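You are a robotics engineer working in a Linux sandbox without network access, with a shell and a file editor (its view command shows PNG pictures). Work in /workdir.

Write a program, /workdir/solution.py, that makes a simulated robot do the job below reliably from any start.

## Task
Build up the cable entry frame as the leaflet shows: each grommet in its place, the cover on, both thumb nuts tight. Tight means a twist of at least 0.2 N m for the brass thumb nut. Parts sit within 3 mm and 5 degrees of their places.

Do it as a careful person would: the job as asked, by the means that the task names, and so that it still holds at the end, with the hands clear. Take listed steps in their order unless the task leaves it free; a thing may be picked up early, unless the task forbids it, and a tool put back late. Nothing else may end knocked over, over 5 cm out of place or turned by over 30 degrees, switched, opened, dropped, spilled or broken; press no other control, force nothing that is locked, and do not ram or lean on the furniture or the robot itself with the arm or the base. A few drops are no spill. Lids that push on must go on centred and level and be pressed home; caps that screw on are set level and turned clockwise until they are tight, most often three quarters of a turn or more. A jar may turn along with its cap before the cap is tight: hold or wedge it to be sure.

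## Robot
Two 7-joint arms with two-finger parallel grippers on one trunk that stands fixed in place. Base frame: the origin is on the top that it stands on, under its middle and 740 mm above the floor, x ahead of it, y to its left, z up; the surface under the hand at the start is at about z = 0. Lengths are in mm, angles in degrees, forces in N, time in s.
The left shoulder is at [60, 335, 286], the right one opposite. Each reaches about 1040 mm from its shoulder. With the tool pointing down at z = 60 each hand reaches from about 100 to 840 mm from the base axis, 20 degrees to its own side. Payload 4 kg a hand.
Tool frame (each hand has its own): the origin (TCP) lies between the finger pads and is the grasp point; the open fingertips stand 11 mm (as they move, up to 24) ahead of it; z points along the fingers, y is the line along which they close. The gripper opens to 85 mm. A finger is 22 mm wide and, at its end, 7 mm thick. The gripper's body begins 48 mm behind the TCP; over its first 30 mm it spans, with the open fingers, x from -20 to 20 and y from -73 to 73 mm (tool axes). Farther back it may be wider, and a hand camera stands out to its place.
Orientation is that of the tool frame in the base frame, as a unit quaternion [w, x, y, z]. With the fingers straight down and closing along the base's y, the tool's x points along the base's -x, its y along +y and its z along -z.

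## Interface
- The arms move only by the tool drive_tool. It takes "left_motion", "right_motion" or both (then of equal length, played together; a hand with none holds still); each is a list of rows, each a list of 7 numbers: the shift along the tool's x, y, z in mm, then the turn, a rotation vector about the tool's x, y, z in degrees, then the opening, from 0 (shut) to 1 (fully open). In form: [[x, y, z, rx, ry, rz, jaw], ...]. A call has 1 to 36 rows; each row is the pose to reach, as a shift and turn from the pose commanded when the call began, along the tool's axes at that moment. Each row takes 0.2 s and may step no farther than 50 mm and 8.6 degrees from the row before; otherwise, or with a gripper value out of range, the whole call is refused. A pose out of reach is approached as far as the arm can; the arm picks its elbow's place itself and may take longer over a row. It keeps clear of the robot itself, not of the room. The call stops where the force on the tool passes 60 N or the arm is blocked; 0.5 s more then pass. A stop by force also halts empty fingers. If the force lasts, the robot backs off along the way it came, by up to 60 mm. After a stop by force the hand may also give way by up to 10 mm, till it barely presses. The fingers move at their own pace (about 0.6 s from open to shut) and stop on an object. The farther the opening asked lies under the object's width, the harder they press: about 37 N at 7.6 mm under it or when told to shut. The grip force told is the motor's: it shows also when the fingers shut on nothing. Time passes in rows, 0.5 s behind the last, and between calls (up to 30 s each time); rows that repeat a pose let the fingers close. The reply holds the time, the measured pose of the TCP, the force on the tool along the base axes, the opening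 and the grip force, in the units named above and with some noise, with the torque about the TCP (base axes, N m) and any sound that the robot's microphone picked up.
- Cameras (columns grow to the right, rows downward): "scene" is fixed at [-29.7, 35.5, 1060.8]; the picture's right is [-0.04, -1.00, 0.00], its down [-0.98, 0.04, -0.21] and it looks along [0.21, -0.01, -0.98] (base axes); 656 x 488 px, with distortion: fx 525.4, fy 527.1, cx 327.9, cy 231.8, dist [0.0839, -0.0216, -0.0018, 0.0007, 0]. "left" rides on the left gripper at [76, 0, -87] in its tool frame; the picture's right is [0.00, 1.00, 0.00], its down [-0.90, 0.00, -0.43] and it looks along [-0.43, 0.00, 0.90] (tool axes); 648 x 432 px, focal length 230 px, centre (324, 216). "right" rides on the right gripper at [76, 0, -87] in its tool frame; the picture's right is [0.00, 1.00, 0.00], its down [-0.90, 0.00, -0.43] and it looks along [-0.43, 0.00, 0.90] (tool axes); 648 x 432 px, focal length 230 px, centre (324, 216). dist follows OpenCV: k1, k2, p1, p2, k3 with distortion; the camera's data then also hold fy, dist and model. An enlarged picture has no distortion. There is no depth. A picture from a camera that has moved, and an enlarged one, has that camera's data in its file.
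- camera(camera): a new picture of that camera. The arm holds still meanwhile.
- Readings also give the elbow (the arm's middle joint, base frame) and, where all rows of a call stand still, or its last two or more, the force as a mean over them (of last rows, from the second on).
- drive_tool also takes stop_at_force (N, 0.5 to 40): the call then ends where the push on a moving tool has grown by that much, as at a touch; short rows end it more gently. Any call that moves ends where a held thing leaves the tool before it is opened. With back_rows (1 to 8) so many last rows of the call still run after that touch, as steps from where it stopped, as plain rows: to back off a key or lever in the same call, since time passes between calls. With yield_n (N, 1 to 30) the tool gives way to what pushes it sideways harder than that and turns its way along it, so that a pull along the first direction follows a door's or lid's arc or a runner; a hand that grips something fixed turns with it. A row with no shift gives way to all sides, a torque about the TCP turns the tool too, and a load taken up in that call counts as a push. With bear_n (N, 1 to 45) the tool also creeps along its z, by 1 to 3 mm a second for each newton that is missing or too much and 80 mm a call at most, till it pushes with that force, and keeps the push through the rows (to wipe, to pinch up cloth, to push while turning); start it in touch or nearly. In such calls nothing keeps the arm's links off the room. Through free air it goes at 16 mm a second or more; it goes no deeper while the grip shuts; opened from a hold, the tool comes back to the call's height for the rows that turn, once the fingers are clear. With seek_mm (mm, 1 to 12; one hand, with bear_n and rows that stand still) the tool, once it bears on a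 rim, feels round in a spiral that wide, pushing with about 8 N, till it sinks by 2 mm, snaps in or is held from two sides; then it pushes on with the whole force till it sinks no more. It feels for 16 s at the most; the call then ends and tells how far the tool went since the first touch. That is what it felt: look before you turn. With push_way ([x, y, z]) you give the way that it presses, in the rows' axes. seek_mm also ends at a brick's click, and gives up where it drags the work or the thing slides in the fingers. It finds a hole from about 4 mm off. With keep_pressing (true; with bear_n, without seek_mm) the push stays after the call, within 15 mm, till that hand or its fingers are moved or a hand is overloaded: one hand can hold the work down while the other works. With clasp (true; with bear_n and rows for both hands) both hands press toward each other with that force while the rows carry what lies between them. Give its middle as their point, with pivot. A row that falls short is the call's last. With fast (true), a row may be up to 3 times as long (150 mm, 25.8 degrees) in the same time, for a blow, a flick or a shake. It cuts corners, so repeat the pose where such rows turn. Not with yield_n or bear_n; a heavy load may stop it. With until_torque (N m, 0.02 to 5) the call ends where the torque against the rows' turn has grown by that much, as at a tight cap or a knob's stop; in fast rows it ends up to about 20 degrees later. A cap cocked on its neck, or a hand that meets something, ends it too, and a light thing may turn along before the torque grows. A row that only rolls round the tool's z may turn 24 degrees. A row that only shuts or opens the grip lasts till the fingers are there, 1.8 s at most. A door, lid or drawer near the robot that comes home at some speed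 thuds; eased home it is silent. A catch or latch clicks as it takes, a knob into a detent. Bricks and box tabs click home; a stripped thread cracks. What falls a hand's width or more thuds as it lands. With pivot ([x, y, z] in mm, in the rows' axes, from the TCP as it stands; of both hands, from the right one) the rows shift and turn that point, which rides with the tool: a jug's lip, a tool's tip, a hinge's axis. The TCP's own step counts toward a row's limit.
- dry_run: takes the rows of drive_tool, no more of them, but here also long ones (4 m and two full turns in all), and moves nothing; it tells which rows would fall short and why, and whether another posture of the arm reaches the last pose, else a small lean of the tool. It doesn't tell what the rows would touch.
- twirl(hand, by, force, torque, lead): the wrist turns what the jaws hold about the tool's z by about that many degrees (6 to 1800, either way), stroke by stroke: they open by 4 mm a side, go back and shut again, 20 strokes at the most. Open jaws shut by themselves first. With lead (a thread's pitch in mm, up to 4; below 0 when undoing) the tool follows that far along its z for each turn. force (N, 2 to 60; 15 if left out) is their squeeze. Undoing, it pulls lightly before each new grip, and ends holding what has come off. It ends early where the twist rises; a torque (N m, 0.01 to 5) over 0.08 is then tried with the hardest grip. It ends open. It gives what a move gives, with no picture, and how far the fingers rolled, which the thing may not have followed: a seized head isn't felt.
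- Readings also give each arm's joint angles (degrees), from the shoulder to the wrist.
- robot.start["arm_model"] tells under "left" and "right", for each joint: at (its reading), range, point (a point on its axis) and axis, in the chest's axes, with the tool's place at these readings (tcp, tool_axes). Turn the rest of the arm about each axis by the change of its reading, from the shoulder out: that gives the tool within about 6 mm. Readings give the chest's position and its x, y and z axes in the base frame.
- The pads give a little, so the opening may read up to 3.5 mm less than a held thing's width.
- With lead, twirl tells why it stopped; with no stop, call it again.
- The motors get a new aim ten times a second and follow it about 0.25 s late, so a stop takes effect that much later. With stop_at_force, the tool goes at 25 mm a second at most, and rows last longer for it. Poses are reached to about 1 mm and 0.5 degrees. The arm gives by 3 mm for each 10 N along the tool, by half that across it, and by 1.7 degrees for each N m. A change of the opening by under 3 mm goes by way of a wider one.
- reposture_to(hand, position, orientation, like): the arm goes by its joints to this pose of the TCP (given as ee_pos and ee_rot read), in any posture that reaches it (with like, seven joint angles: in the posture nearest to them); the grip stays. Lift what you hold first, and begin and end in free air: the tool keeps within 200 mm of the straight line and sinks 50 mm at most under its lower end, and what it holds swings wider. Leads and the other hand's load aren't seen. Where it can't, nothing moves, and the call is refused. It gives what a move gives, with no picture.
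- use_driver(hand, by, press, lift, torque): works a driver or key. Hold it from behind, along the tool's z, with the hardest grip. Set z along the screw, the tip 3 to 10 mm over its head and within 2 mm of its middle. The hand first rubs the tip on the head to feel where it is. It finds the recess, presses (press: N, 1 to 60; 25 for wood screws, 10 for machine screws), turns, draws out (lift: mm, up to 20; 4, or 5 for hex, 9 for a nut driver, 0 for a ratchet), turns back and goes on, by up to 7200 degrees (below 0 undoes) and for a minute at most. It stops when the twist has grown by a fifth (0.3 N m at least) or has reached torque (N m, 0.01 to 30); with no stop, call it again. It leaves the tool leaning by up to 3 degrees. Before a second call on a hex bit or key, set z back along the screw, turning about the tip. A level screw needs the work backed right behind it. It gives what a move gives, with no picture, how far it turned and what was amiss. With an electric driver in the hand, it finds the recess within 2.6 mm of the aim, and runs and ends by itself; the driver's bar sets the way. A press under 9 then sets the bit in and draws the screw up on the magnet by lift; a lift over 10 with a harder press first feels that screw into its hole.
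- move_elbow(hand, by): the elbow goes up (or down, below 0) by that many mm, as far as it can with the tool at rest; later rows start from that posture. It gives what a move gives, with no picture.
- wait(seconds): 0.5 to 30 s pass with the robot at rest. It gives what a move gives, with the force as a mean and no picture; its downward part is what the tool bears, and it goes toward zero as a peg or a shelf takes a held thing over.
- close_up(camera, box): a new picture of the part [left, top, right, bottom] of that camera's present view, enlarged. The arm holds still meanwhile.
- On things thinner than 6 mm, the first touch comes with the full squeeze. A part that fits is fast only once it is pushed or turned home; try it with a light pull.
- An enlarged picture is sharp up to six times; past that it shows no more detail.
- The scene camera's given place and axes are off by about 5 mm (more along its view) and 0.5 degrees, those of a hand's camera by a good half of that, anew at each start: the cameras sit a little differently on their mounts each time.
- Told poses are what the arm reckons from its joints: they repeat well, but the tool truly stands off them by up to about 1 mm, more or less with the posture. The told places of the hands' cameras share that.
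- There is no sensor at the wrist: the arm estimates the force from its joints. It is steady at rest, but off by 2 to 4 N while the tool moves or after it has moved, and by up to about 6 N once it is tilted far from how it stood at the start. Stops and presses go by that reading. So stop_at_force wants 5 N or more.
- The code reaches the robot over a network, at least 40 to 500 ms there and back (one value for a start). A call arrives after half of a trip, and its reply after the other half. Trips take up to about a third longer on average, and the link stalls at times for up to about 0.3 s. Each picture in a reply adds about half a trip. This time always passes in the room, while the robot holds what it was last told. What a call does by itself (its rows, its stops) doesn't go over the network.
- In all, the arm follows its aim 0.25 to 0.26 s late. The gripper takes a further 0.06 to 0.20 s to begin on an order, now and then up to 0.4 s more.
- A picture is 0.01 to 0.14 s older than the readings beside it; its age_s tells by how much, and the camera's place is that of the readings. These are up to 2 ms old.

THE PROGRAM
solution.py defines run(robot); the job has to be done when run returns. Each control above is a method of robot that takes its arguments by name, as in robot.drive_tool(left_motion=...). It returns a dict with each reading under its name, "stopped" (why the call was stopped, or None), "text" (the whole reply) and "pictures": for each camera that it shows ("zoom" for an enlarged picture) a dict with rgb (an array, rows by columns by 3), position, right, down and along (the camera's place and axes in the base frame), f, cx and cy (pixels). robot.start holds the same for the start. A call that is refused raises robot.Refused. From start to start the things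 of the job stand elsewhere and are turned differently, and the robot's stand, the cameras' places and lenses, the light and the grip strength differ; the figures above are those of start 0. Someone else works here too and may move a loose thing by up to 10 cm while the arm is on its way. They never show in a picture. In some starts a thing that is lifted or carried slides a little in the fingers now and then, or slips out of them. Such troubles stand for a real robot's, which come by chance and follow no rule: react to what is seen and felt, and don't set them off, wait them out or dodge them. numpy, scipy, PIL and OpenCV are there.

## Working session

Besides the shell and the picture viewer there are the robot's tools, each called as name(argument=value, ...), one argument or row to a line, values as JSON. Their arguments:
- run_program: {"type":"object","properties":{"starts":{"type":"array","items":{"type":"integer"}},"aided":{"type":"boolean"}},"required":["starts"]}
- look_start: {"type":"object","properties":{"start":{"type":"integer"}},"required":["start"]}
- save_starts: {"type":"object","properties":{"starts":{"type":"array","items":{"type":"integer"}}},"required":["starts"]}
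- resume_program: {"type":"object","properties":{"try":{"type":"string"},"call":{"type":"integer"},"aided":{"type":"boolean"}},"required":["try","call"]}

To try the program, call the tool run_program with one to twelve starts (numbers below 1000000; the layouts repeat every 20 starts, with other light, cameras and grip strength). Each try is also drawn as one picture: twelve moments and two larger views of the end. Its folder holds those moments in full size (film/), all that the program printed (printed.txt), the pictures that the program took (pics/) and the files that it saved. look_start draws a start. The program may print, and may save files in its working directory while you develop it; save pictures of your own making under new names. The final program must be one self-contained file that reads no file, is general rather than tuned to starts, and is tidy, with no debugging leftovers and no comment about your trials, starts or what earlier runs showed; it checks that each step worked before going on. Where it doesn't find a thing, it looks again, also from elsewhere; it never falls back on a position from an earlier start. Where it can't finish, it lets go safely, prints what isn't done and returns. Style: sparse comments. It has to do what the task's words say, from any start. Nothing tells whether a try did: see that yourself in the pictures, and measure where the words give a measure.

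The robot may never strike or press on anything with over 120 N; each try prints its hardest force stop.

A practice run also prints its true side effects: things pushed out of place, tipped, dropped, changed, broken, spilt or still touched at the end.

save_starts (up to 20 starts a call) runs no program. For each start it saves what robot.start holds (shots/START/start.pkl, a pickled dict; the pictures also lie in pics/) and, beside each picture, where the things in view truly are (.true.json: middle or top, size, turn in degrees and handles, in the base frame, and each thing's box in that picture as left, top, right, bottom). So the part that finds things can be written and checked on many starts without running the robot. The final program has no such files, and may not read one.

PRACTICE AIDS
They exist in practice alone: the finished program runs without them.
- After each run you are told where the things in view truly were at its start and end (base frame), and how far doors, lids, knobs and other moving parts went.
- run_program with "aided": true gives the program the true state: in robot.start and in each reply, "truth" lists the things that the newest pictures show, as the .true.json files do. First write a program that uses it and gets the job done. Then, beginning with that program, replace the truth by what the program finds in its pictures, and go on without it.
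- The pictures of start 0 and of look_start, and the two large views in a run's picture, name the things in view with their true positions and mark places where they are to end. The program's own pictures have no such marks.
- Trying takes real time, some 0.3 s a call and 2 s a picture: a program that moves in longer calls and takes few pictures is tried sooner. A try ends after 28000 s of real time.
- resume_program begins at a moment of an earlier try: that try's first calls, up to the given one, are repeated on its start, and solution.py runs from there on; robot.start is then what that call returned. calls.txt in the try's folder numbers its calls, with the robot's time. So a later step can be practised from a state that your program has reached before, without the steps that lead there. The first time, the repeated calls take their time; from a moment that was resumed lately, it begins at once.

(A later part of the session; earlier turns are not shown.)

```bash
cd /workdir && cat src/50_plan* src/60_job*
```

```text
# ---------------------------------------------------------------- planning grasps and ways

HOVER = 45.0
MARGINS = {LEAFLET: 8.0, WALL: 8.0, ARM_BASE: 12.0, TRUNK: 12.0}


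@dataclass(eq=False)
class Grasp:
    arm: Arm
    tool: np.ndarray
    width: float
    jaw: float
    direct: bool = False
    pull: np.ndarray = None


def closing_lines(part):
    """The (direction, width, way down, fit to go into the frame) of the ways to close on a part."""
    axes = part.pose[:3, :3].T
    if part.shape is NUT and abs(axes[2, 2]) > 0.7:
        return [(unit(np.cross(axes[2], at(yaw=yaw)[:3, 0])), 25.0, -axes[2] * np.sign(axes[2, 2]), axes[2, 2] > 0)
                for yaw in range(0, 360, 15)]
    if part.shape is NUT:
        across = unit(np.cross(axes[2], UP))
        return [(s * across, 25.0, -unit(np.cross(across, axes[2])), False) for s in (-1, 1)]
    top = np.abs(axes[:, 2]).argmax()
    return [(s * axes[k], 2 * part.shape.high[k], -axes[top] * np.sign(axes[top, 2]), (k, top) == (1, 2))
            for k in range(3) if k != top and part.shape.high[k] < 20 for s in (-1, 1)]


def grips(part):
    """The (cost, tool pose, width, opening on the way in, direct) of all grips on a part."""
    middle = apply(part.pose, (0, 0, 2.5 * (part.shape is NUT)))
    low = max(0, 10 - middle[2] + part.corners[:, 2].min())
    for y, width, down, fits in closing_lines(part):
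        for pitch in (0, 15, -15, 30, -30, 45, -45, 60, -60):
            z = Rotation.from_rotvec(pitch * y, degrees=True).apply(down)
            x = np.cross(y, z)
            # A leaning pad meets a low part with its lower corner.
            centre = middle + 1.5 * low * x[2] * x
            for (depth, shallow), (play, tight), aside in itertools.product(
                    ((5, 0), (2.5, 0.6), (0, 2), (-2, 4)), ((14, 0), (9, 1), (5, 3)),
                    (0, -20, 20, -40, 40, -60, 60) if part.shape is COVER else (0,)):
                T = np.eye(4)
                T[:3] = np.c_[x, y, z, centre + aside * part.pose[:3, 0] - (tip_depth(width) - depth) * z]
                cost = shallow + tight + abs(pitch) / 10 + abs(aside) / 10
                yield cost, T, width, width + play, fits and not pitch and not aside


def upward_lines(part, tool):
    """The directions of a part that should point up when it is next set down."""
    if part.shape is NUT:
        across = unit(np.cross(UP, part.pose[:3, :3].T @ tool[:3, 1]))
        return [across, -across] if part.pose[2, 2] < -0.7 else [UP]
    if part.shape is COVER and tilt_of(part.pose) > 45:
        return [unit(part.pose[2, :3] + s * 1.1 * UP) for s in (-1, 1)]
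    return [UP, -UP]


def raised(part, line):
    """The part's orientation after the least turn that makes this direction of it point up."""
    now = part.pose[:3, :3] @ line
    angle = np.degrees(np.arccos(np.clip(now[2], -1, 1)))
    return pose(turn=angle * unit(np.cross(now, UP))) @ pose(-part.place) @ part.pose


def topples(T):
    return 20 < tilt_of(T) < 70


def lowest_point(tool, opening):
    corners = apply(tool, hand_shape(round(opening)).corners)
    return corners[corners[:, 2] < corners[:, 2].min() + 0.3].mean(axis=0)


def lifted(arm, tool, height):
    """A tool pose raised to a height, or as far as the arm reaches."""
    wrist = arm.wrist(tool)
    most = np.sqrt(max(0, 715 ** 2 - wrist[:2] @ wrist[:2])) - wrist[2]
    return at(z=max(0, min(height - tool[2, 3], most))) @ tool


class Scene:
    """What is known to stand on the bench, and the grasps and ways that it leaves free."""

    def __init__(self, arms):
        self.arms = arms
        self.body = [Thing(TRUNK, pose())] + [Thing(ARM_BASE, at(*arm.shoulder[:2])) for arm in arms]
        self.frame = self.leaflet = self.bench = None
        self.furniture, self.loose, self.fitted, self.failed = [], [], [], []

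    def on_frame(self, seat):
        return seat.to(self.frame.pose @ seat.pose)

    def things(self, but=None):
        built = [self.frame, *map(self.on_frame, self.fitted)] if self.frame else []
        return [t for t in (*self.body, *self.furniture, *built, *self.loose) if t is not but]

    def room(self, tool, opening, things, load=None, most=10.0):
        """How far the hand, and a load posed in its frame, keep from the things."""
        movers = [Thing(hand_shape(round(opening)), tool), Thing(LENS, tool)]
        if min(m.corners[:, 2].min() for m in movers) < 1.5:
            return -1.0
        for mover in movers + ([load.to(tool @ load.pose)] if load else []):
            for thing in things:
                margin = MARGINS.get(thing.shape, 0.0)
                most = min(most, thing.gap(mover, most + margin) - margin)
                if most < 0:
                    return most
        return most

    def strain(self, arm, tool):
        """A cost for how near a pose takes an arm to its limits, or to where it has failed."""
        span, wind = norm(arm.wrist(tool)), abs(arm.wind(tool))
        if not 245 < span < 730 or wind > 155 or tool[2, 2] > -0.45:
            return np.inf
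        again = sum(a is arm and norm((T - tool)[:3, 3]) < 12 and angle_between(T, tool) < 12
                    for a, T in self.failed)
        return max(0, 290 - span, span - 620) / 15 + max(0, wind - 100) / 15 + 15 * again

    def seatings(self, arm, load, seat, opening):
        """The tool poses that put a load into its seat, the easiest first."""
        target = self.on_frame(seat).pose
        flip = pose(turn=(0, 180, 0)) if load.pose[2, 2] > 0 and load.shape is not NUT else pose()
        tools = [target @ at(yaw=yaw) @ flip @ inv(load.pose) for yaw in range(0, 360, 10 if load.shape is NUT else 180)]
        tools = [T for T in tools if np.isfinite(self.strain(arm, T))]
        tools.sort(key=lambda T: abs(arm.wind(T) - NUT_START * (load.shape is NUT)) + 10 * self.strain(arm, T))
        return [T for T in tools[:2] if tilt_of(T) < 12 and self.room(T, opening, self.body + self.furniture, most=1) > 0]

    def grasp(self, part, seat, active, direct, near=False, most=np.inf, things=None):
        """The best (cost, grasp) on a part, if under most; one that is not direct needs a place to set it down."""
        things = [t for t in things or self.things(but=part) if t.gap(part, 330) < 330]
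        options = []
        for cost, tool, width, jaw, fits in grips(part):
            if (fits or not direct) and cost < most:
                cost += 0 if direct or self.rights(part, tool) else 25
                for arm in self.arms:
                    change = angle_between(arm.aim, tool) if arm is active else 200
                    extra = min(change, 20) / 3 + change / 100 if near else change / 100
                    options.append((cost + extra + self.strain(arm, tool), Grasp(arm, tool, width, jaw, direct)))
        best, rooms = (most, None), {}
        for cost, g in sorted(options, key=lambda o: o[0]):
            if cost >= best[0]:
                break
            if id(g.tool) not in rooms:
                rooms[id(g.tool)] = min(self.room(g.tool, opening, things) for opening in (g.jaw, g.width))
            cost += max(0, 7 - rooms[id(g.tool)]) ** 2 / 5
            if rooms[id(g.tool)] > 1 and cost < best[0]:
                eye = (at(z=HOVER) @ g.tool @ MOUNT)[:3, 3]
                cost += 5 * any(t.hides(eye, part.place[None])[0] for t in things)
                if direct:
                    tools = self.seatings(g.arm, part.to(inv(g.tool) @ part.pose), seat, g.width)
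                    cost += min((self.strain(g.arm, T) for T in tools), default=np.inf) / 2
                best = min(best, (cost, g), key=lambda b: b[0])
        return best

    def drag(self, part, seat):
        """The best (cost, grasp) by which shut fingertips on a part's top can pull it to where it can be taken."""
        things, best = self.things(but=part), (np.inf, None)
        top = part.place + resting(part.shape, part.pose) * UP
        bench = ndimage.binary_fill_holes(self.bench).astype(np.uint8)
        for length, way in itertools.product((30, 55, 90), range(0, 360, 30)):
            pull = length * at(yaw=way)[:3, 0]
            stops = [pose(share * pull) for share in np.linspace(0, 1, 5)]
            moved = [part.to(at(z=2) @ stop @ part.pose) for stop in stops[1:]]
            if min(t.gap(m) for t in things for m in moved) < -1.5:
                continue
            found = (best[0], None)
            for arm, (lean, out), yaw in itertools.product(self.arms, ((0, 0), (0, 5), (0, 10), (15, 4), (30, 4)),
                                                           range(0, 360, 90)):
                tool = at(yaw=way) @ pose(turn=(0, lean, 0)) @ at(yaw=yaw) @ DOWN
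                tool[:3, 3] = top + out * unit(pull) - lowest_point(tool, 0)
                cost = 60 + (length + lean + out) / 10 + max(self.strain(arm, stop @ tool) for stop in stops)
                if cost < found[0] and all(self.room(stop @ tool, 0, things) > 1.5 for stop in stops):
                    found = cost, Grasp(arm, tool, 0, 0, pull=pull)
            if found[1] and sample(bench, ((top + pull + 20 * unit(pull))[:2] - CORNER) / 2):
                best = found if self.grasp(moved[-1], seat, None, False, things=things, most=33)[1] else best
        return best

    @staticmethod
    def rights(part, tool):
        """The orientations to which this grip can turn the part on its way to standing upright."""
        turns = [raised(part, line) for line in upward_lines(part, tool)]
        return [T for T in turns if (T @ inv(part.pose) @ tool)[2, 2] < -0.6]

    def set_downs(self, arm, load, seat):
        """Tool poses that put a load on a free part of the bench from where it can be taken again."""
        part = load.to(arm.tool @ load.pose)
        turns = self.rights(part, arm.tool) or [pose(-part.place) @ part.pose]
        free = 2 * ndimage.distance_transform_edt(self.bench).astype(np.float32)
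        cells = np.argwhere(free[::12, ::12] > 28) * 12
        places = CORNER + 2 * cells[:, ::-1]
        costs = (norm(places - part.place[:2]) + norm(places - self.frame.place[:2])) / 8
        costs += np.maximum(0, 190 - places[:, 0]) / 2 - np.minimum(free[tuple(cells.T)], 55)
        things, awkward = self.things(), []
        for place in places[np.argsort(costs)[:120]]:
            options = [at(*place, resting(part.shape, turn), yaw) @ turn for turn in turns for yaw in range(0, 360, 20)]
            options = [T for T in options if self.strain(arm, T @ inv(load.pose)) < 3
                       and sample(free, (part.to(T).corners[:, :2] - CORNER) / 2).min() > 12]
            options.sort(key=lambda T: self.strain(arm, T @ inv(load.pose)) + angle_between(part.pose, T) / 100)
            for T in options[:5]:
                tool, upright = T @ inv(load.pose), tilt_of(T) < 20 and (T[2, 2] > 0 or part.shape is not NUT)
                tool[2, 3] += np.clip(3 - lowest_point(tool, arm.opening + 9)[2], 0, 10)
                if min(t.gap(part.to(T)) for t in things) > 20 and self.room(tool, arm.opening + 9, things) >= 10:
                    if topples(T) or len(awkward) > 60 or self.grasp(part.to(T), seat, arm, upright, most=14 - 8 * upright)[1]:
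                        yield tool
                        break
                    awkward.append(tool)
        yield from awkward

    def ways(self, arm, goal, opening, load):
        """Lists of poses that lead up, across and down to a goal, the best first."""
        here, things, rated = arm.aim, self.things(), []
        low = max(here[2, 3], goal[2, 3])
        middle = (here[:3, 3] + goal[:3, 3]) / 2
        for height, detour in itertools.product([low] + [z for z in (100, 150, 200, 260, 330) if z > low + 10],
                                                (None, 330, 260, 400)):
            ends = [lifted(arm, T, height) for T in (here, goal)]
            if detour:
                winds = [arm.wind(T) for T in ends]
                via = np.r_[detour, middle[1], height]
                ends.insert(1, hand_pose(via, arm.easy_yaw(via) + np.mean(winds)))
            length = 2 * height + sum(norm((a - b)[:3, 3]) for a, b in zip(ends, ends[1:])) + 60 * bool(detour)
            rated.append((length, ends))
        queue = [(length, k, False, ends) for k, (length, ends) in enumerate(rated)]
        heapq.heapify(queue)
        while queue:
            cost, k, checked, ends = heapq.heappop(queue)
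            if checked:
                yield ends + [goal]
                continue
            room = 20.0
            for T in arm.path(ends[1:], 20, start=ends[0]):
                room = self.room(T, opening, things, load, room) if room > 0.5 else room
            if room > 0.5:
                heapq.heappush(queue, (cost + (20 - room) ** 2 * 2, k, True, ends))


# ---------------------------------------------------------------- the job

STRIPS = ((300, 450, 150), (370, 400, 100), (240, 490, 170))
NUT_LANDING = 5.7
TIGHT = 0.2


def name_of(part):
    return part.kind + " grommet" * (part.shape is GROMMET)


def sits_in(part, seat):
    """Whether a grommet or the cover is in its seat, or a nut on its stud."""
    off = inv(seat.pose) @ part.pose
    if part.shape is NUT:
        return norm(off[:2, 3]) < 3 and off[2, 3] < NUT_LANDING + 4 and off[2, 2] > 0.95
    return norm(off[:2, 3]) < 2 and off[2, 3] < 3.5 and np.abs(off.diagonal()).min() > 0.996


class Job:
    def __init__(self, robot):
        self.robot = robot
        self.arms = [Arm(robot, "left"), Arm(robot, "right")]
        self.scene = Scene(self.arms)
        self.active = self.load = self.source = None
        self.steps, self.doubts = [], []
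        self.width, self.viewpoint, self.unsure = 0.0, 0, True

    # ------------------------------------------------------------ moving about

    def travel(self, arm, goal, jaw=None, then=None):
        """Takes a hand to a pose by a free way, if there is one and it can go on from there."""
        if self.active and self.active is not arm:
            self.park(self.active)
        self.active = arm
        if arm.flipped() and not self.load:
            arm.unwind()
        for _ in range(2):
            for way in itertools.islice(self.scene.ways(arm, goal, max(arm.opening, jaw or 0), self.load), 5):
                if arm.reaches(way if then is None else way + [then]):
                    arm.check(arm.go(*way, jaw=jaw, step=30 if self.load else 45))
                    return True
            if not arm.unwind():
                break
        return False

    def park(self, arm):
        arm.unwind()
        places = [(x, arm.side * y, 330) for x, y in ((300, 520), (350, 450))]
        if not any(self.travel(arm, hand_pose(place, arm.side * 90), 85) for place in places):
            raise Trouble(f"the {arm.name} hand finds no way to its rest")
        self.active = None

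    def regard(self, points, stands, margin=10.0):
        """Pictures of the points, each from the next of the tool poses that an arm can take."""
< truncated lines 295-393 >
...- 2) * PITCH, 0, FLOOR + (r + 0.5) * ROW), kind)
                       for c, kind in enumerate(row)] for r, row in enumerate(rows)]
        self.steps.append([Thing(COVER, at(z=POST_TOP + 6.5), "cover")])
        self.steps.append([Thing(NUT, at(x, 0, POST_TOP + 20.5), "nut") for x in (-STUD_X, STUD_X)])

    # ------------------------------------------------------------ taking a part

    def plan(self, part, seat, near=False):
        direct = self.scene.grasp(part, seat, self.active, True, near)
        if direct[0] < 12:
            return direct
        cost, grasp = self.scene.grasp(part, seat, self.active, False, near)
        best = min(direct, (cost + 12, grasp), key=lambda p: p[0])
        return best if best[1] or part.place[2] > FLOOR else self.scene.drag(part, seat)

    def choose(self):
        """The part to take next and its seat: first what lies on the frame, then sure parts that are easy to take."""
        scene, seats = self.scene, self.next_seats()
        strays = [(seat not in seats, norm(scene.on_frame(seat).place - part.place), part, seat)
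                  for part in scene.loose if part.place[2] > FLOOR for seat in self.open_seats() if seat.kind == part.kind]
        if strays:
            return min(strays, key=lambda s: s[:2])[2:]
        options = [(self.distrust(part) + norm(part.place - self.active.aim[:3, 3]) / 300, part, seat)
                   for seat in seats for part in scene.loose if part.kind == seat.kind]
        if not options or min(self.distrust(o[1]) for o in options) > 10 and self.viewpoint < len(STRIPS):
            self.viewpoint += 1
            raise Trouble("nothing is seen of: " + ", ".join(map(name_of, seats)))
        best = (np.inf, None, None)
        for cost, part, seat in sorted(options, key=lambda o: o[0]):
            if cost + 2 < best[0]:
                best = min(best, (cost + self.plan(part, seat)[0], part, seat), key=lambda b: b[0])
        if best[1] is None:
            self.viewpoint += 1
            raise Trouble("there is no room to take: " + ", ".join(map(name_of, seats)))
        return best[1:]

    def look_again(self, arm, part):
        view, others = arm.look(part.corners, 16), self.scene.things(but=part)
        if view.free(apply(part.pose, part.shape.skin), others).mean() < 0.25:
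            return
        ground, found = floor_under(part.place, others), []
        floor = max(ground, part.corners[:, 2].min())
        for k, (level, leans) in enumerate([(z, (0,)) for z in (ground, floor, ground + 7, ground + 14)] + [(floor, (12, 24))]):
            support, seen = recognise(view, part.shape, part.place, level, others, leans)
            found.append((support - 0.01 * k, seen))
            if support > 0.8:
                break
        if best_of(found)[0] < 0.8:
            starts = search(view, part.shape, [part.pose], grid(6, 6, 9), 0.8, view.screens(others, part.corners))
            found += [refine([view], part.shape, T, (3, 3, 2, 4, 4, 8), others) for T in starts]
        support, seen = best_of(found)
        if support < 0.56:
            self.doubts.append((part.kind, part.place))
            raise Trouble(f"the {name_of(part)} is not where it was seen")
        part.pose, part.support = seen.pose, 1.0
        for tray in others:
            if tray.shape is TRAY and tray.gap(part) < 12:
                support, seen = refine([view], TRAY, tray.pose, (2, 2, 0.3, 0.1, 0.1, 0.5), [part], (3, 2, 1.2, 0.7))
                tray.pose = seen.pose if support > 0.4 else tray.pose

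    def close_in(self, part, seat):
        """Brings a hand over a part and returns the grasp that suits it as seen from there."""
        seen = False
        for _ in range(12):
            grasp = self.plan(part, seat, seen)[1]
            if not grasp:
                break
            arm, above = grasp.arm, at(z=HOVER) @ grasp.tool
            off = inv(arm.aim) @ above
            if seen and arm is self.active and norm(off[:3, 3]) < 12 and norm(turn_of(off)) < 20:
                if arm.reaches([above, grasp.tool]):
                    return grasp
            elif self.travel(arm, above, grasp.jaw, grasp.tool):
                self.look_again(arm, part)
                seen = True
                continue
            self.scene.failed.append((arm, grasp.tool))
        self.doubts.append((part.kind, part.place))
        raise Trouble(f"no hand gets at the {name_of(part)}")

    def holds(self):
        return self.load is not None and self.width - 4.5 < self.active.opening < self.width + 3

    def held(self):
        return self.load.to(self.active.tool @ self.load.pose)

    def take(self, grasp, part):
        arm = grasp.arm
        arm.check(arm.go(at(z=HOVER - 10) @ grasp.tool, jaw=grasp.jaw))
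        if not arm.go(grasp.tool, stop_at_force=10):
            self.scene.failed.append((arm, grasp.tool))
            arm.check(False)
        arm.go(jaw=grasp.width - 9)
        self.load, self.width, self.source = part.to(inv(arm.tool) @ part.pose), grasp.width, arm.tool
        if not self.holds():
            raise Trouble(f"the fingers missed the {name_of(part)}")
        self.scene.loose.remove(part)
        rise = max(HOVER, POST_TOP + 25 - part.place[2]) if part.gap(self.scene.frame) < 3 else HOVER
        arm.check(arm.go(at(z=rise) @ arm.aim, step=20))

    def drag_out(self, grasp):
        arm = grasp.arm
        arm.check(arm.go(at(z=15) @ grasp.tool, jaw=0))
        arm.go(at(z=-4) @ grasp.tool, stop_at_force=6)
        arm.go(pose(grasp.pull) @ arm.aim, step=3, bear_n=8, push_way=(-arm.aim[2, :3]).tolist())
        arm.check(arm.go(at(z=HOVER) @ arm.tool))
        self.unsure = True

    def measure_load(self, view):
        held = self.load.to(view.tool @ self.load.pose)
        support, seen = in_hand(view, held)
        if not self.holds():
            raise Trouble(f"the {name_of(held)} is no longer held")
        if support > 0.35:
            self.load = held.to(inv(view.tool) @ seen.pose)

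    def release(self, rise=HOVER):
        arm, self.load = self.active, None
        arm.go(jaw=min(85, arm.opening + 9))
        back = arm.aim @ at(z=-15)
        arm.check(arm.go(back, at(z=rise - 15) @ back, step=30))

    def put_down(self):
        """Sets the load on a free spot, upright if the grip allows, so that it can be taken anew."""
        arm, seat = self.active, next(s for s in self.open_seats() if s.shape is self.load.shape)
        self.measure_load(arm.look(self.held().corners, 14))
        for tool in itertools.chain(itertools.islice(self.scene.set_downs(arm, self.load, seat), 10), [self.source]):
            if self.travel(arm, at(z=25) @ tool, then=tool):
                arm.go(at(z=-3) @ tool, stop_at_force=8)
                if self.holds() and arm.tool[2, 3] - tool[2, 3] > 3:
                    self.measure_load(arm.look(self.held().corners, 14))
                    if self.held().corners[:, 2].min() > 4:
                        continue
                self.scene.loose.append(self.held())
                self.unsure |= topples(self.held().pose)
                return self.release()
        raise Trouble(f"there is no free spot for the {name_of(self.load)}")

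    # ------------------------------------------------------------ fitting a part

    def measure_frame(self, view, screens):
        scene = self.scene
        screens = screens + [scene.on_frame(seat) for seat in scene.fitted]
        found = [refine([view], FRAME, scene.frame.pose @ at(x), (1.2, 1.2, 0.6, 0.1, 0.1, 0.15), screens)
                 for x in (0, -3, 3)]
        support, frame = best_of((support - 0.05 * (k > 0), frame) for k, (support, frame) in enumerate(found))
        scene.frame = frame if support > 0.4 else scene.frame

    def insert(self, seat):
        """Lowers the load into its seat; tells whether it got there."""
        arm, scene, shape = self.active, self.scene, seat.shape
        entry = (POST_TOP if shape is GROMMET else STUD_TOP) + shape.high[2] - seat.place[2]
        landing = NUT_LANDING if shape is NUT else 0.0
        aside = 30 * scene.frame.pose[:3, 1] * (shape is COVER)
        for push in (12, 18, 25):
            tools = scene.seatings(arm, self.load, seat, self.width)
            if not any(self.travel(arm, pose(aside + (entry + 25) * UP) @ T, then=T) for T in tools):
                scene.failed += [(arm, T) for T in tools]
                return False
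            near = apply(scene.frame.pose, grid(30, 10, 20, 10) + (seat.place[0], 0, seat.place[2] + entry - 20))
            view = arm.look(np.r_[self.held().corners, near], 6)
            self.measure_load(view)
            self.measure_frame(view, [self.load.to(view.tool @ self.load.pose)])
            tools = scene.seatings(arm, self.load, seat, self.width)
            tools = [T for T in tools if angle_between(arm.aim, T) < 25]
            if not tools:
                return False
            arm.check(arm.go(at(z=entry + 12) @ tools[0], step=30))
            arm.check(arm.settle(at(z=entry + 3) @ tools[0], 0.8 if shape is GROMMET else 0.4))
            arm.go(at(z=landing - 3) @ tools[0], stop_at_force=8 if shape is NUT else push)
            arm.check(self.holds())
            short = self.held().place[2] - scene.on_frame(seat).place[2] - landing
            if short < 2.5 and self.start_thread() if shape is NUT else short < 2.2:
                return True
            arm.check(arm.go(at(z=tools[0][2, 3] + entry + 15 - arm.aim[2, 3]) @ arm.aim, step=20))
        return False

    def start_thread(self):
        """Turns the held nut onto its stud and tries it with a light pull."""
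        arm = self.active
        centre, start = self.held().place, arm.tool
        turns = np.linspace(0, 2 * NUT_START, 33)
        arm.follow([at(*centre - (1.2 + turn / 360) * UP, -turn) @ pose(-centre) @ start for turn in turns])
        low = arm.tool
        arm.go(at(z=5) @ low)
        arm.check(self.holds())
        return arm.tool[2, 3] - low[2, 3] < 2.5

    def stroke_start(self, arm, seat):
        place = self.scene.on_frame(seat).place + (tip_depth(25) - 3.5) * UP
        return hand_pose(place, arm.easy_yaw(place) + NUT_START)

    def reach_for_nut(self, nut, seat):
        """Brings open fingers round a nut that already sits on its stud."""
        for arm in sorted(self.arms, key=lambda a: self.scene.strain(a, self.stroke_start(a, seat))):
            if self.travel(arm, at(z=HOVER) @ self.stroke_start(arm, seat), 40, self.stroke_start(arm, seat)):
                self.measure_frame(arm.look(nut.corners, 40), [nut])
                return arm.check(arm.go(self.stroke_start(arm, seat), stop_at_force=10))
        raise Trouble("no hand gets at the nut on its stud")

    def tighten(self, seat):
        """Runs the nut down till it has twice both stopped a stroke and stood up to a slow twist."""
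        arm, self.load, proofs = self.active, None, 0
        for _ in range(30):
            arm.go(jaw=36)
            arm.check(arm.roll(arm.wind(arm.aim) - NUT_START, arm.aim) and arm.settle(self.stroke_start(arm, seat), 0.6))
            arm.go(jaw=0)
            if arm.opening < 20:
                raise Trouble("the nut is not on its stud")
            if not arm.roll(2 * NUT_START, at(z=-0.8) @ arm.aim, until_torque=TIGHT):
                proofs += arm.resists(1.1 * TIGHT)
            if proofs == 2:
                return
        raise Trouble("the nut does not come tight")

    def check_seat(self, seat):
        scene = self.scene
        target = scene.on_frame(seat)
        view = self.active.look(np.r_[target.corners, target.corners + 20 * UP], 14)
        self.measure_frame(view, [target])
        support, seen = over_seat(view, scene.on_frame(seat), scene.things())
        if support < 0.5 or seen.place[2] - scene.on_frame(seat).place[2] > 3.5:
            raise Trouble(f"the {name_of(seat)} is not seen in its seat")

    def fit_next(self):
        part, seat = self.choose()
        if seat in self.next_seats() and sits_in(part, self.scene.on_frame(seat)):
            if seat.shape is NUT:
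                self.reach_for_nut(part, seat)
            self.scene.loose.remove(part)
        else:
            grasp = self.close_in(part, seat)
            if grasp.pull is not None:
                return self.drag_out(grasp)
            self.take(grasp, part)
            if not grasp.direct or seat not in self.next_seats():
                return self.put_down()
            if not self.insert(seat):
                raise Trouble(f"the {name_of(seat)} does not go into its seat")
        if seat.shape is NUT:
            self.tighten(seat)
        if seat.shape is NUT or self.load:
            self.release(max(HOVER, STUD_TOP - seat.place[2] + 10))
            self.check_seat(seat)
        self.scene.fitted.append(seat)

    # ------------------------------------------------------------ the whole of it

    def clear_hand(self):
        if self.holds():
            self.put_down()
        elif self.active and self.active.tool[2, 3] < 250:
            self.release(HOVER + 20)
        self.load = None

    def open_seats(self):
        return [seat for step in self.steps for seat in step if seat not in self.scene.fitted]

    def next_seats(self):
        """The open seats of the first step that is not complete."""
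        left = self.open_seats()
        return [seat for step in self.steps if left[0] in step for seat in step if seat in left]

    def work(self):
        for arm in self.arms:
            self.calibrate(arm)
        setbacks = 0
        for _ in range(60):
            try:
                if self.unsure:
                    self.clear_hand()
                    self.survey()
                    if self.missing():
                        self.search_frame()
                    self.unsure = False
                if not self.steps:
                    self.prepare()
                if not self.open_seats():
                    return
                self.fit_next()
            except (Trouble, self.robot.Refused) as trouble:
                print("Looking again:", trouble)
                self.unsure, setbacks = True, setbacks + 1
                if setbacks > 12:
                    return

    def finish(self):
        try:
            self.clear_hand()
            if self.active:
                self.park(self.active)
        except (Trouble, self.robot.Refused) as trouble:
            print("The hands are not clear:", trouble)
        missing = [name_of(seat) for seat in self.open_seats()]
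        if not self.steps:
            print("Not done: nothing is fitted.")
        elif missing:
            print("Not done, still to be fitted:", ", ".join(missing))
        else:
            print("Done: all grommets are in place, the cover is on and both nuts are tight.")


def run(robot):
    job = Job(robot)
    try:
        job.work()
    except (Trouble, robot.Refused) as trouble:
        print("Giving up:", trouble)
    job.finish()
```

```bash
cd /workdir && sed -n 52,160p src/60_job.py; cat src/40_arm.py
```

```text
            raise Trouble(f"the {arm.name} hand finds no way to its rest")
        self.active = None

    def regard(self, points, stands, margin=10.0):
        """Pictures of the points, each from the next of the tool poses that an arm can take."""
        for stand in stands:
            for arm in sorted(self.arms, key=lambda a: self.scene.strain(a, stand) + (a is not self.active)):
                if np.isfinite(self.scene.strain(arm, stand)) and self.travel(arm, stand, 85):
                    yield arm.look(points, margin)
                    break

    # ------------------------------------------------------------ looking round

    def calibrate(self, arm):
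        found = []
        for x in (300, 360, 240):
            self.travel(arm, hand_pose((x, arm.side * 450, 330), arm.side * 90))
            views = []
            for jaw in (34, 85):
                arm.go(jaw=jaw)
                views.insert(0, arm.look(apply(arm.tool, pads_shape(arm.opening).corners), 3))
            found.append(find_mount(views))
            if found[-1][0] > 0.7:
                break
        support, mount = best_of(found)
        arm.mount = mount if support > 0.5 else arm.mount

    def survey(self):
        """Looks over the whole bench and takes stock of all that lies on it."""
        scene, views = self.scene, []
        x, outer, inner = STRIPS[self.viewpoint % len(STRIPS)]
        first, second = sorted(self.arms, key=lambda a: a is not self.active)
        for arm, y in ((first, inner), (first, outer), (second, outer), (second, inner)):
            if self.travel(arm, hand_pose((x, arm.side * y, 330), arm.side * 90), 85):
                views += [arm.look(grid(165, 170, step=165) + (middle, arm.side * y, 0), 2) for middle in (165, 475)]
        bench = bare_bench(views) if views else np.zeros(1, bool)
        if not bench.any():
            raise Trouble("the bench is not seen")
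        far, field = cells_of(bench)[:, 0].max() - 35, edge_field(views, 9)
        scene.frame = scene.frame or next(iter(find_frame(views, field)), None)
        scene.leaflet = next(iter(find_leaflet(views, far)), scene.leaflet)
        if not scene.frame or not scene.leaflet:
            self.viewpoint += 1
            raise Trouble("the frame or the leaflet is not seen")
        scene.bench, scene.loose = bench, []
        scene.furniture = [scene.leaflet, Thing(WALL, at(max(far, scene.leaflet.corners[:, 0].max())))]
        scene.furniture += find_trays(views, field, scene.things())
        if not any(seat.shape is COVER for seat in scene.fitted):
            scene.loose += find_covers(views, field, scene.things())
        scene.loose += find_parts(views, bench, scene.things())

    def frame_views(self, height):
        """Pictures of the frame from the side that should bear the mark."""
        frame = self.scene.frame
        stands = [hand_pose(apply(frame.pose, (0, -ahead * height, height)), yaw_of(frame.pose) + 90 + turn)
                  for ahead, turn in ((0.22, 0), (0.22, 30), (0.22, -30), (0.03, 0), (0.03, 40), (0.03, -40))]
        corners = [(x, -10, z) for x in (-88, 88) for z in (20, 107)]
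        return itertools.islice(self.regard(apply(frame.pose, corners), stands, height / 8), 2)

    def find_mark(self):
        for _ in range(2):
            for view in self.frame_views(160):
                support, frame = best_of(refine([view], FRAME, self.scene.frame.pose @ at(x), (2, 2, 1, 0.2, 0.2, 1),
                                                reaches=(3, 2, 1.2, 0.7, 0.5)) for x in (0, -4, 4, -8, 8))
                if support > 0.45:
                    self.scene.frame = frame
                if shows_mark(view, self.scene.frame):
                    return
            self.scene.frame.pose = self.scene.frame.pose @ at(yaw=180)
        raise Trouble("the orange mark is not seen on the frame")

    def distrust(self, part):
        doubts = sum(part.kind == kind and norm(part.place - place) < 15 for kind, place in self.doubts)
        return 30 * doubts + 400 * max(0, 0.55 - part.support)

    def missing(self):
        """The kinds of which fewer parts are surely seen than are still needed."""
        seen = Counter(part.kind for part in self.scene.loose if self.distrust(part) < 10)
        return Counter(seat.kind for seat in self.open_seats()) - seen

    def search_frame(self):
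        scene = self.scene
        for view in self.frame_views(240):
            self.measure_frame(view, [])
            seats = [scene.on_frame(seat) for seat in self.open_seats()]
            scene.loose += find_strays(view, scene.frame, seats, self.missing(), scene.things())
            if not self.missing():
                break

    def read_leaflet(self):
        leaflet = self.scene.leaflet
        stands = [hand_pose(apply(leaflet.pose, (x, y, 330)), yaw)
                  for x, y in ((-30, -270), (-30, -220), (40, -250)) for yaw in (90, -90)]
        for view in self.regard(apply(leaflet.pose @ SHEET, grid(85, 55, step=5) + DRAWN_CELLS.mean(axis=0)), stands):
            rows = read_drawing(view, leaflet)
            if rows:
                return rows
        raise Trouble("the leaflet cannot be read")

    def prepare(self):
        self.find_mark()
        rows = self.read_leaflet()
        print("The leaflet shows, from the mark on: bottom row", *rows[0], "- top row", *rows[1])
        self.steps = [[Thing(GROMMET, at((c - 2) * PITCH, 0, FLOOR + (r + 0.5) * ROW), kind)
                       for c, kind in enumerate(row)] for r, row in enumerate(rows)]
        self.steps.append([Thing(COVER, at(z=POST_TOP + 6.5), "cover")])
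        self.steps.append([Thing(NUT, at(x, 0, POST_TOP + 20.5), "nut") for x in (-STUD_X, STUD_X)])

    # ------------------------------------------------------------ taking a part

# ---------------------------------------------------------------- arms

DOWN = pose(turn=(0, 180, 0))
NUT_START = 125.0
MOUNT = pose((76.3, 0, -86.8), (0, -25.47, 0)) @ at(yaw=90)


class Trouble(Exception):
    pass


def hand_pose(position, yaw):
    """Fingers down; at yaw 0 the camera is on the side of the trunk."""
    return at(*position, yaw) @ DOWN


def heading(T):
    """The share of a tool's orientation that is a turn about the vertical."""
    return np.degrees(np.arctan2(-T[1, 0] - T[0, 1], T[1, 1] - T[0, 0]))


def lean_of(T):
    return turn_of(at(yaw=-heading(T)) @ T @ DOWN)


class Arm:
    def __init__(self, robot, name):
        self.robot, self.name = robot, name
        self.side = 1 if name == "left" else -1
        joint = robot.start["arm_model"][name]["point"]
        self.shoulder = np.add(robot.start["chest position"], [*joint[0][:2], joint[1][2]])
        self.mount = MOUNT
        self.read(robot.start)
        self.aim, self.jaw = self.tool, self.opening
        self.home, self.home_joints = at(z=50) @ self.tool, self.joints

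    def read(self, reply):
        w, *xyz = reply[self.name + "_ee_rot"]
        self.tool = pose(reply[self.name + "_ee_pos"], Rotation.from_quat([*xyz, w]).as_rotvec(degrees=True))
        self.opening = reply[self.name + "_opening"]
        self.joints = np.array(reply[self.name + "_joint angles"])
        self.stopped = reply["stopped"]

    def easy_yaw(self, position):
        """The yaw at which the wrist stands in the middle of its range."""
        x, y = np.subtract(position[:2], self.shoulder[:2])
        return np.degrees(np.arctan2(y, x)) + self.side * 168

    def wrist(self, T):
        """Where the wrist stands from the shoulder at a tool pose."""
        return T[:3, 3] - 310 * T[:3, 2] - self.shoulder

    def wind(self, T):
        return wrap(heading(T) - self.easy_yaw(T[:3, 3]))

    def path(self, goals, step=45.0, start=None):
        """Poses through the goals, with a halt at each, turning the way that the wrist allows."""
        poses, here = [], self.aim if start is None else start
        yaw = heading(here)
        middle = self.easy_yaw(here[:3, 3]) - self.side * self.joints[6]
        yaw = middle + wrap(yaw - middle)
        for goal in goals:
            near = yaw + wrap(heading(goal) - yaw)
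            far = self.easy_yaw(goal[:3, 3]) + self.wind(goal)
            end = near if abs(near - yaw) < 15 else far
            a, b = np.r_[here[:3, 3], yaw, lean_of(here)], np.r_[goal[:3, 3], end, lean_of(goal)]
            n = int(max(1, np.ceil(norm((b - a)[:3]) / step), np.ceil((abs(b - a)[3] + norm((b - a)[4:])) / 8)))
            leg = [at(*v[:4]) @ pose(turn=v[4:]) @ DOWN for v in np.linspace(a, b, n + 1)[1:]]
            poses += leg + leg[-1:] * (n > 1 and goal is not goals[-1])
            here, yaw = goal, end
        return poses

    def reaches(self, goals):
        poses = self.path(goals)
        rows = self.rows(poses, self.jaw)[::-(len(poses) // 30 + 1)][::-1]
        try:
            reply = self.robot.dry_run(**{self.name + "_motion": rows})
        except self.robot.Refused:
            return False
        return not any("fall short" in key for key in reply)

    def rows(self, poses, jaw):
        rows, before = [], np.zeros(3)
        for T in poses:
            step = inv(self.aim) @ T
            turn = turn_of(step)
            turn = min((turn + k * 360 * unit(turn) for k in (0, -1, 1)), key=lambda t: norm(t - before))
            rows.append([float(v) for v in (*step[:3, 3], *turn, np.clip(jaw / 85, 0, 1))])
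            before = turn
        return rows

    def after(self, reply, goal):
        """Takes in the reply to a move; tells whether the tool got to its goal."""
        self.read(reply)
        off = inv(goal) @ self.tool
        error = max(norm(off[:3, 3]), 2 * norm(turn_of(off)))
        self.aim = self.tool if self.stopped or error > 2 else goal @ pose(0.4 * off[:3, 3], 0.4 * turn_of(off))
        return not self.stopped and error < 6

    def follow(self, poses, **options):
        for part in np.array_split(np.array(poses), -(-len(poses) // 22)):
            reply = self.robot.drive_tool(**{self.name + "_motion": self.rows(part, self.jaw)}, **options)
            if not self.after(reply, part[-1]):
                return False
        return True

    def go(self, *goals, jaw=None, step=45.0, **options):
        self.jaw = self.jaw if jaw is None else jaw
        poses = self.path(goals or [self.aim], step)
        return self.follow(poses + poses[-1:], **options)

    def settle(self, goal, within):
        """Moves to a pose and takes out what the joints' friction leaves of the error."""
        there = self.go(goal, step=30)
        for _ in range(4):
            off = inv(goal) @ self.tool
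            if not there or (norm(off[:2, 3]) < within and norm(turn_of(off)) < within):
                break
            self.aim = self.tool
            there = self.go(goal)
        return there

    def roll(self, angle, start, **options):
        """Turns the tool about its own z from a pose close by."""
        turns = np.linspace(0, angle, int(abs(angle) / 24) + 2)
        return self.follow([start @ at(yaw=turn) for turn in turns], **options)

    def resists(self, torque):
        """Whether what lies between the fingers stands up to a slow twist with the hardest grip."""
        self.read(self.robot.twirl(hand=self.name, by=24, force=60, torque=torque))
        self.aim, self.jaw = self.tool, self.opening
        return any(sign in (self.stopped or "") for sign in ("twist at the wrist rose", "turns too hard"))

    def flipped(self):
        return self.joints[5] * self.home_joints[5] < 0

    def unwind(self):
        """Takes an arm that has wound itself up back to a posture like its first; tells whether it did."""
        if not self.flipped() and np.abs(self.joints - self.home_joints)[:6].max() < 100:
            return False
        self.go(at(z=self.home[2, 3] - self.aim[2, 3]) @ self.aim, step=30)
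        *xyz, w = Rotation.from_matrix(self.home[:3, :3]).as_quat().tolist()
        goal = dict(position=self.home[:3, 3].tolist(), orientation=[w, *xyz], like=self.home_joints.tolist())
        return self.tool[2, 3] > 230 and self.after(self.robot.reposture_to(hand=self.name, **goal), self.home)

    def check(self, done):
        if not done:
            raise Trouble(f"the {self.name} hand stopped: {self.stopped or 'it fell short of its goal'}")

    def look(self, points=None, margin=10.0, most=6.0):
        """A picture, enlarged on these points if any are given."""
        if points is None:
            picture = self.robot.camera(camera=self.name)["pictures"][self.name]
        else:
            whole = self.robot.start["pictures"][self.name]
            size = np.array(whole["rgb"].shape[1::-1])
            local = apply(inv(self.tool @ self.mount), points)
            uv = [whole["cx"], whole["cy"]] + whole["f"] * local[:, :2] / np.maximum(local[:, 2:], 20)
            edge = margin * whole["f"] / max(20, local[:, 2].min())
            low, high = np.maximum(uv.min(axis=0) - edge, 0), np.minimum(uv.max(axis=0) + edge, size)
            span = np.ceil(np.clip(((high - low) / size).max(), 1 / most, 1) * 216) / 216 * size
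            corner = np.round(np.clip((low + high - span) / 2, 0, size - span))
            window = [int(round(v)) for v in (*corner, *(corner + span))]
            picture = self.robot.close_up(camera=self.name, box=window)["pictures"]["zoom"]
        axes = Rotation.from_matrix(np.c_[picture["right"], picture["down"], picture["along"]]).as_matrix()
        tool = self.tool.copy()
        tool[:3, :3] = axes @ MOUNT[:3, :3].T
        return View(picture, tool, self.mount, self.opening)
```

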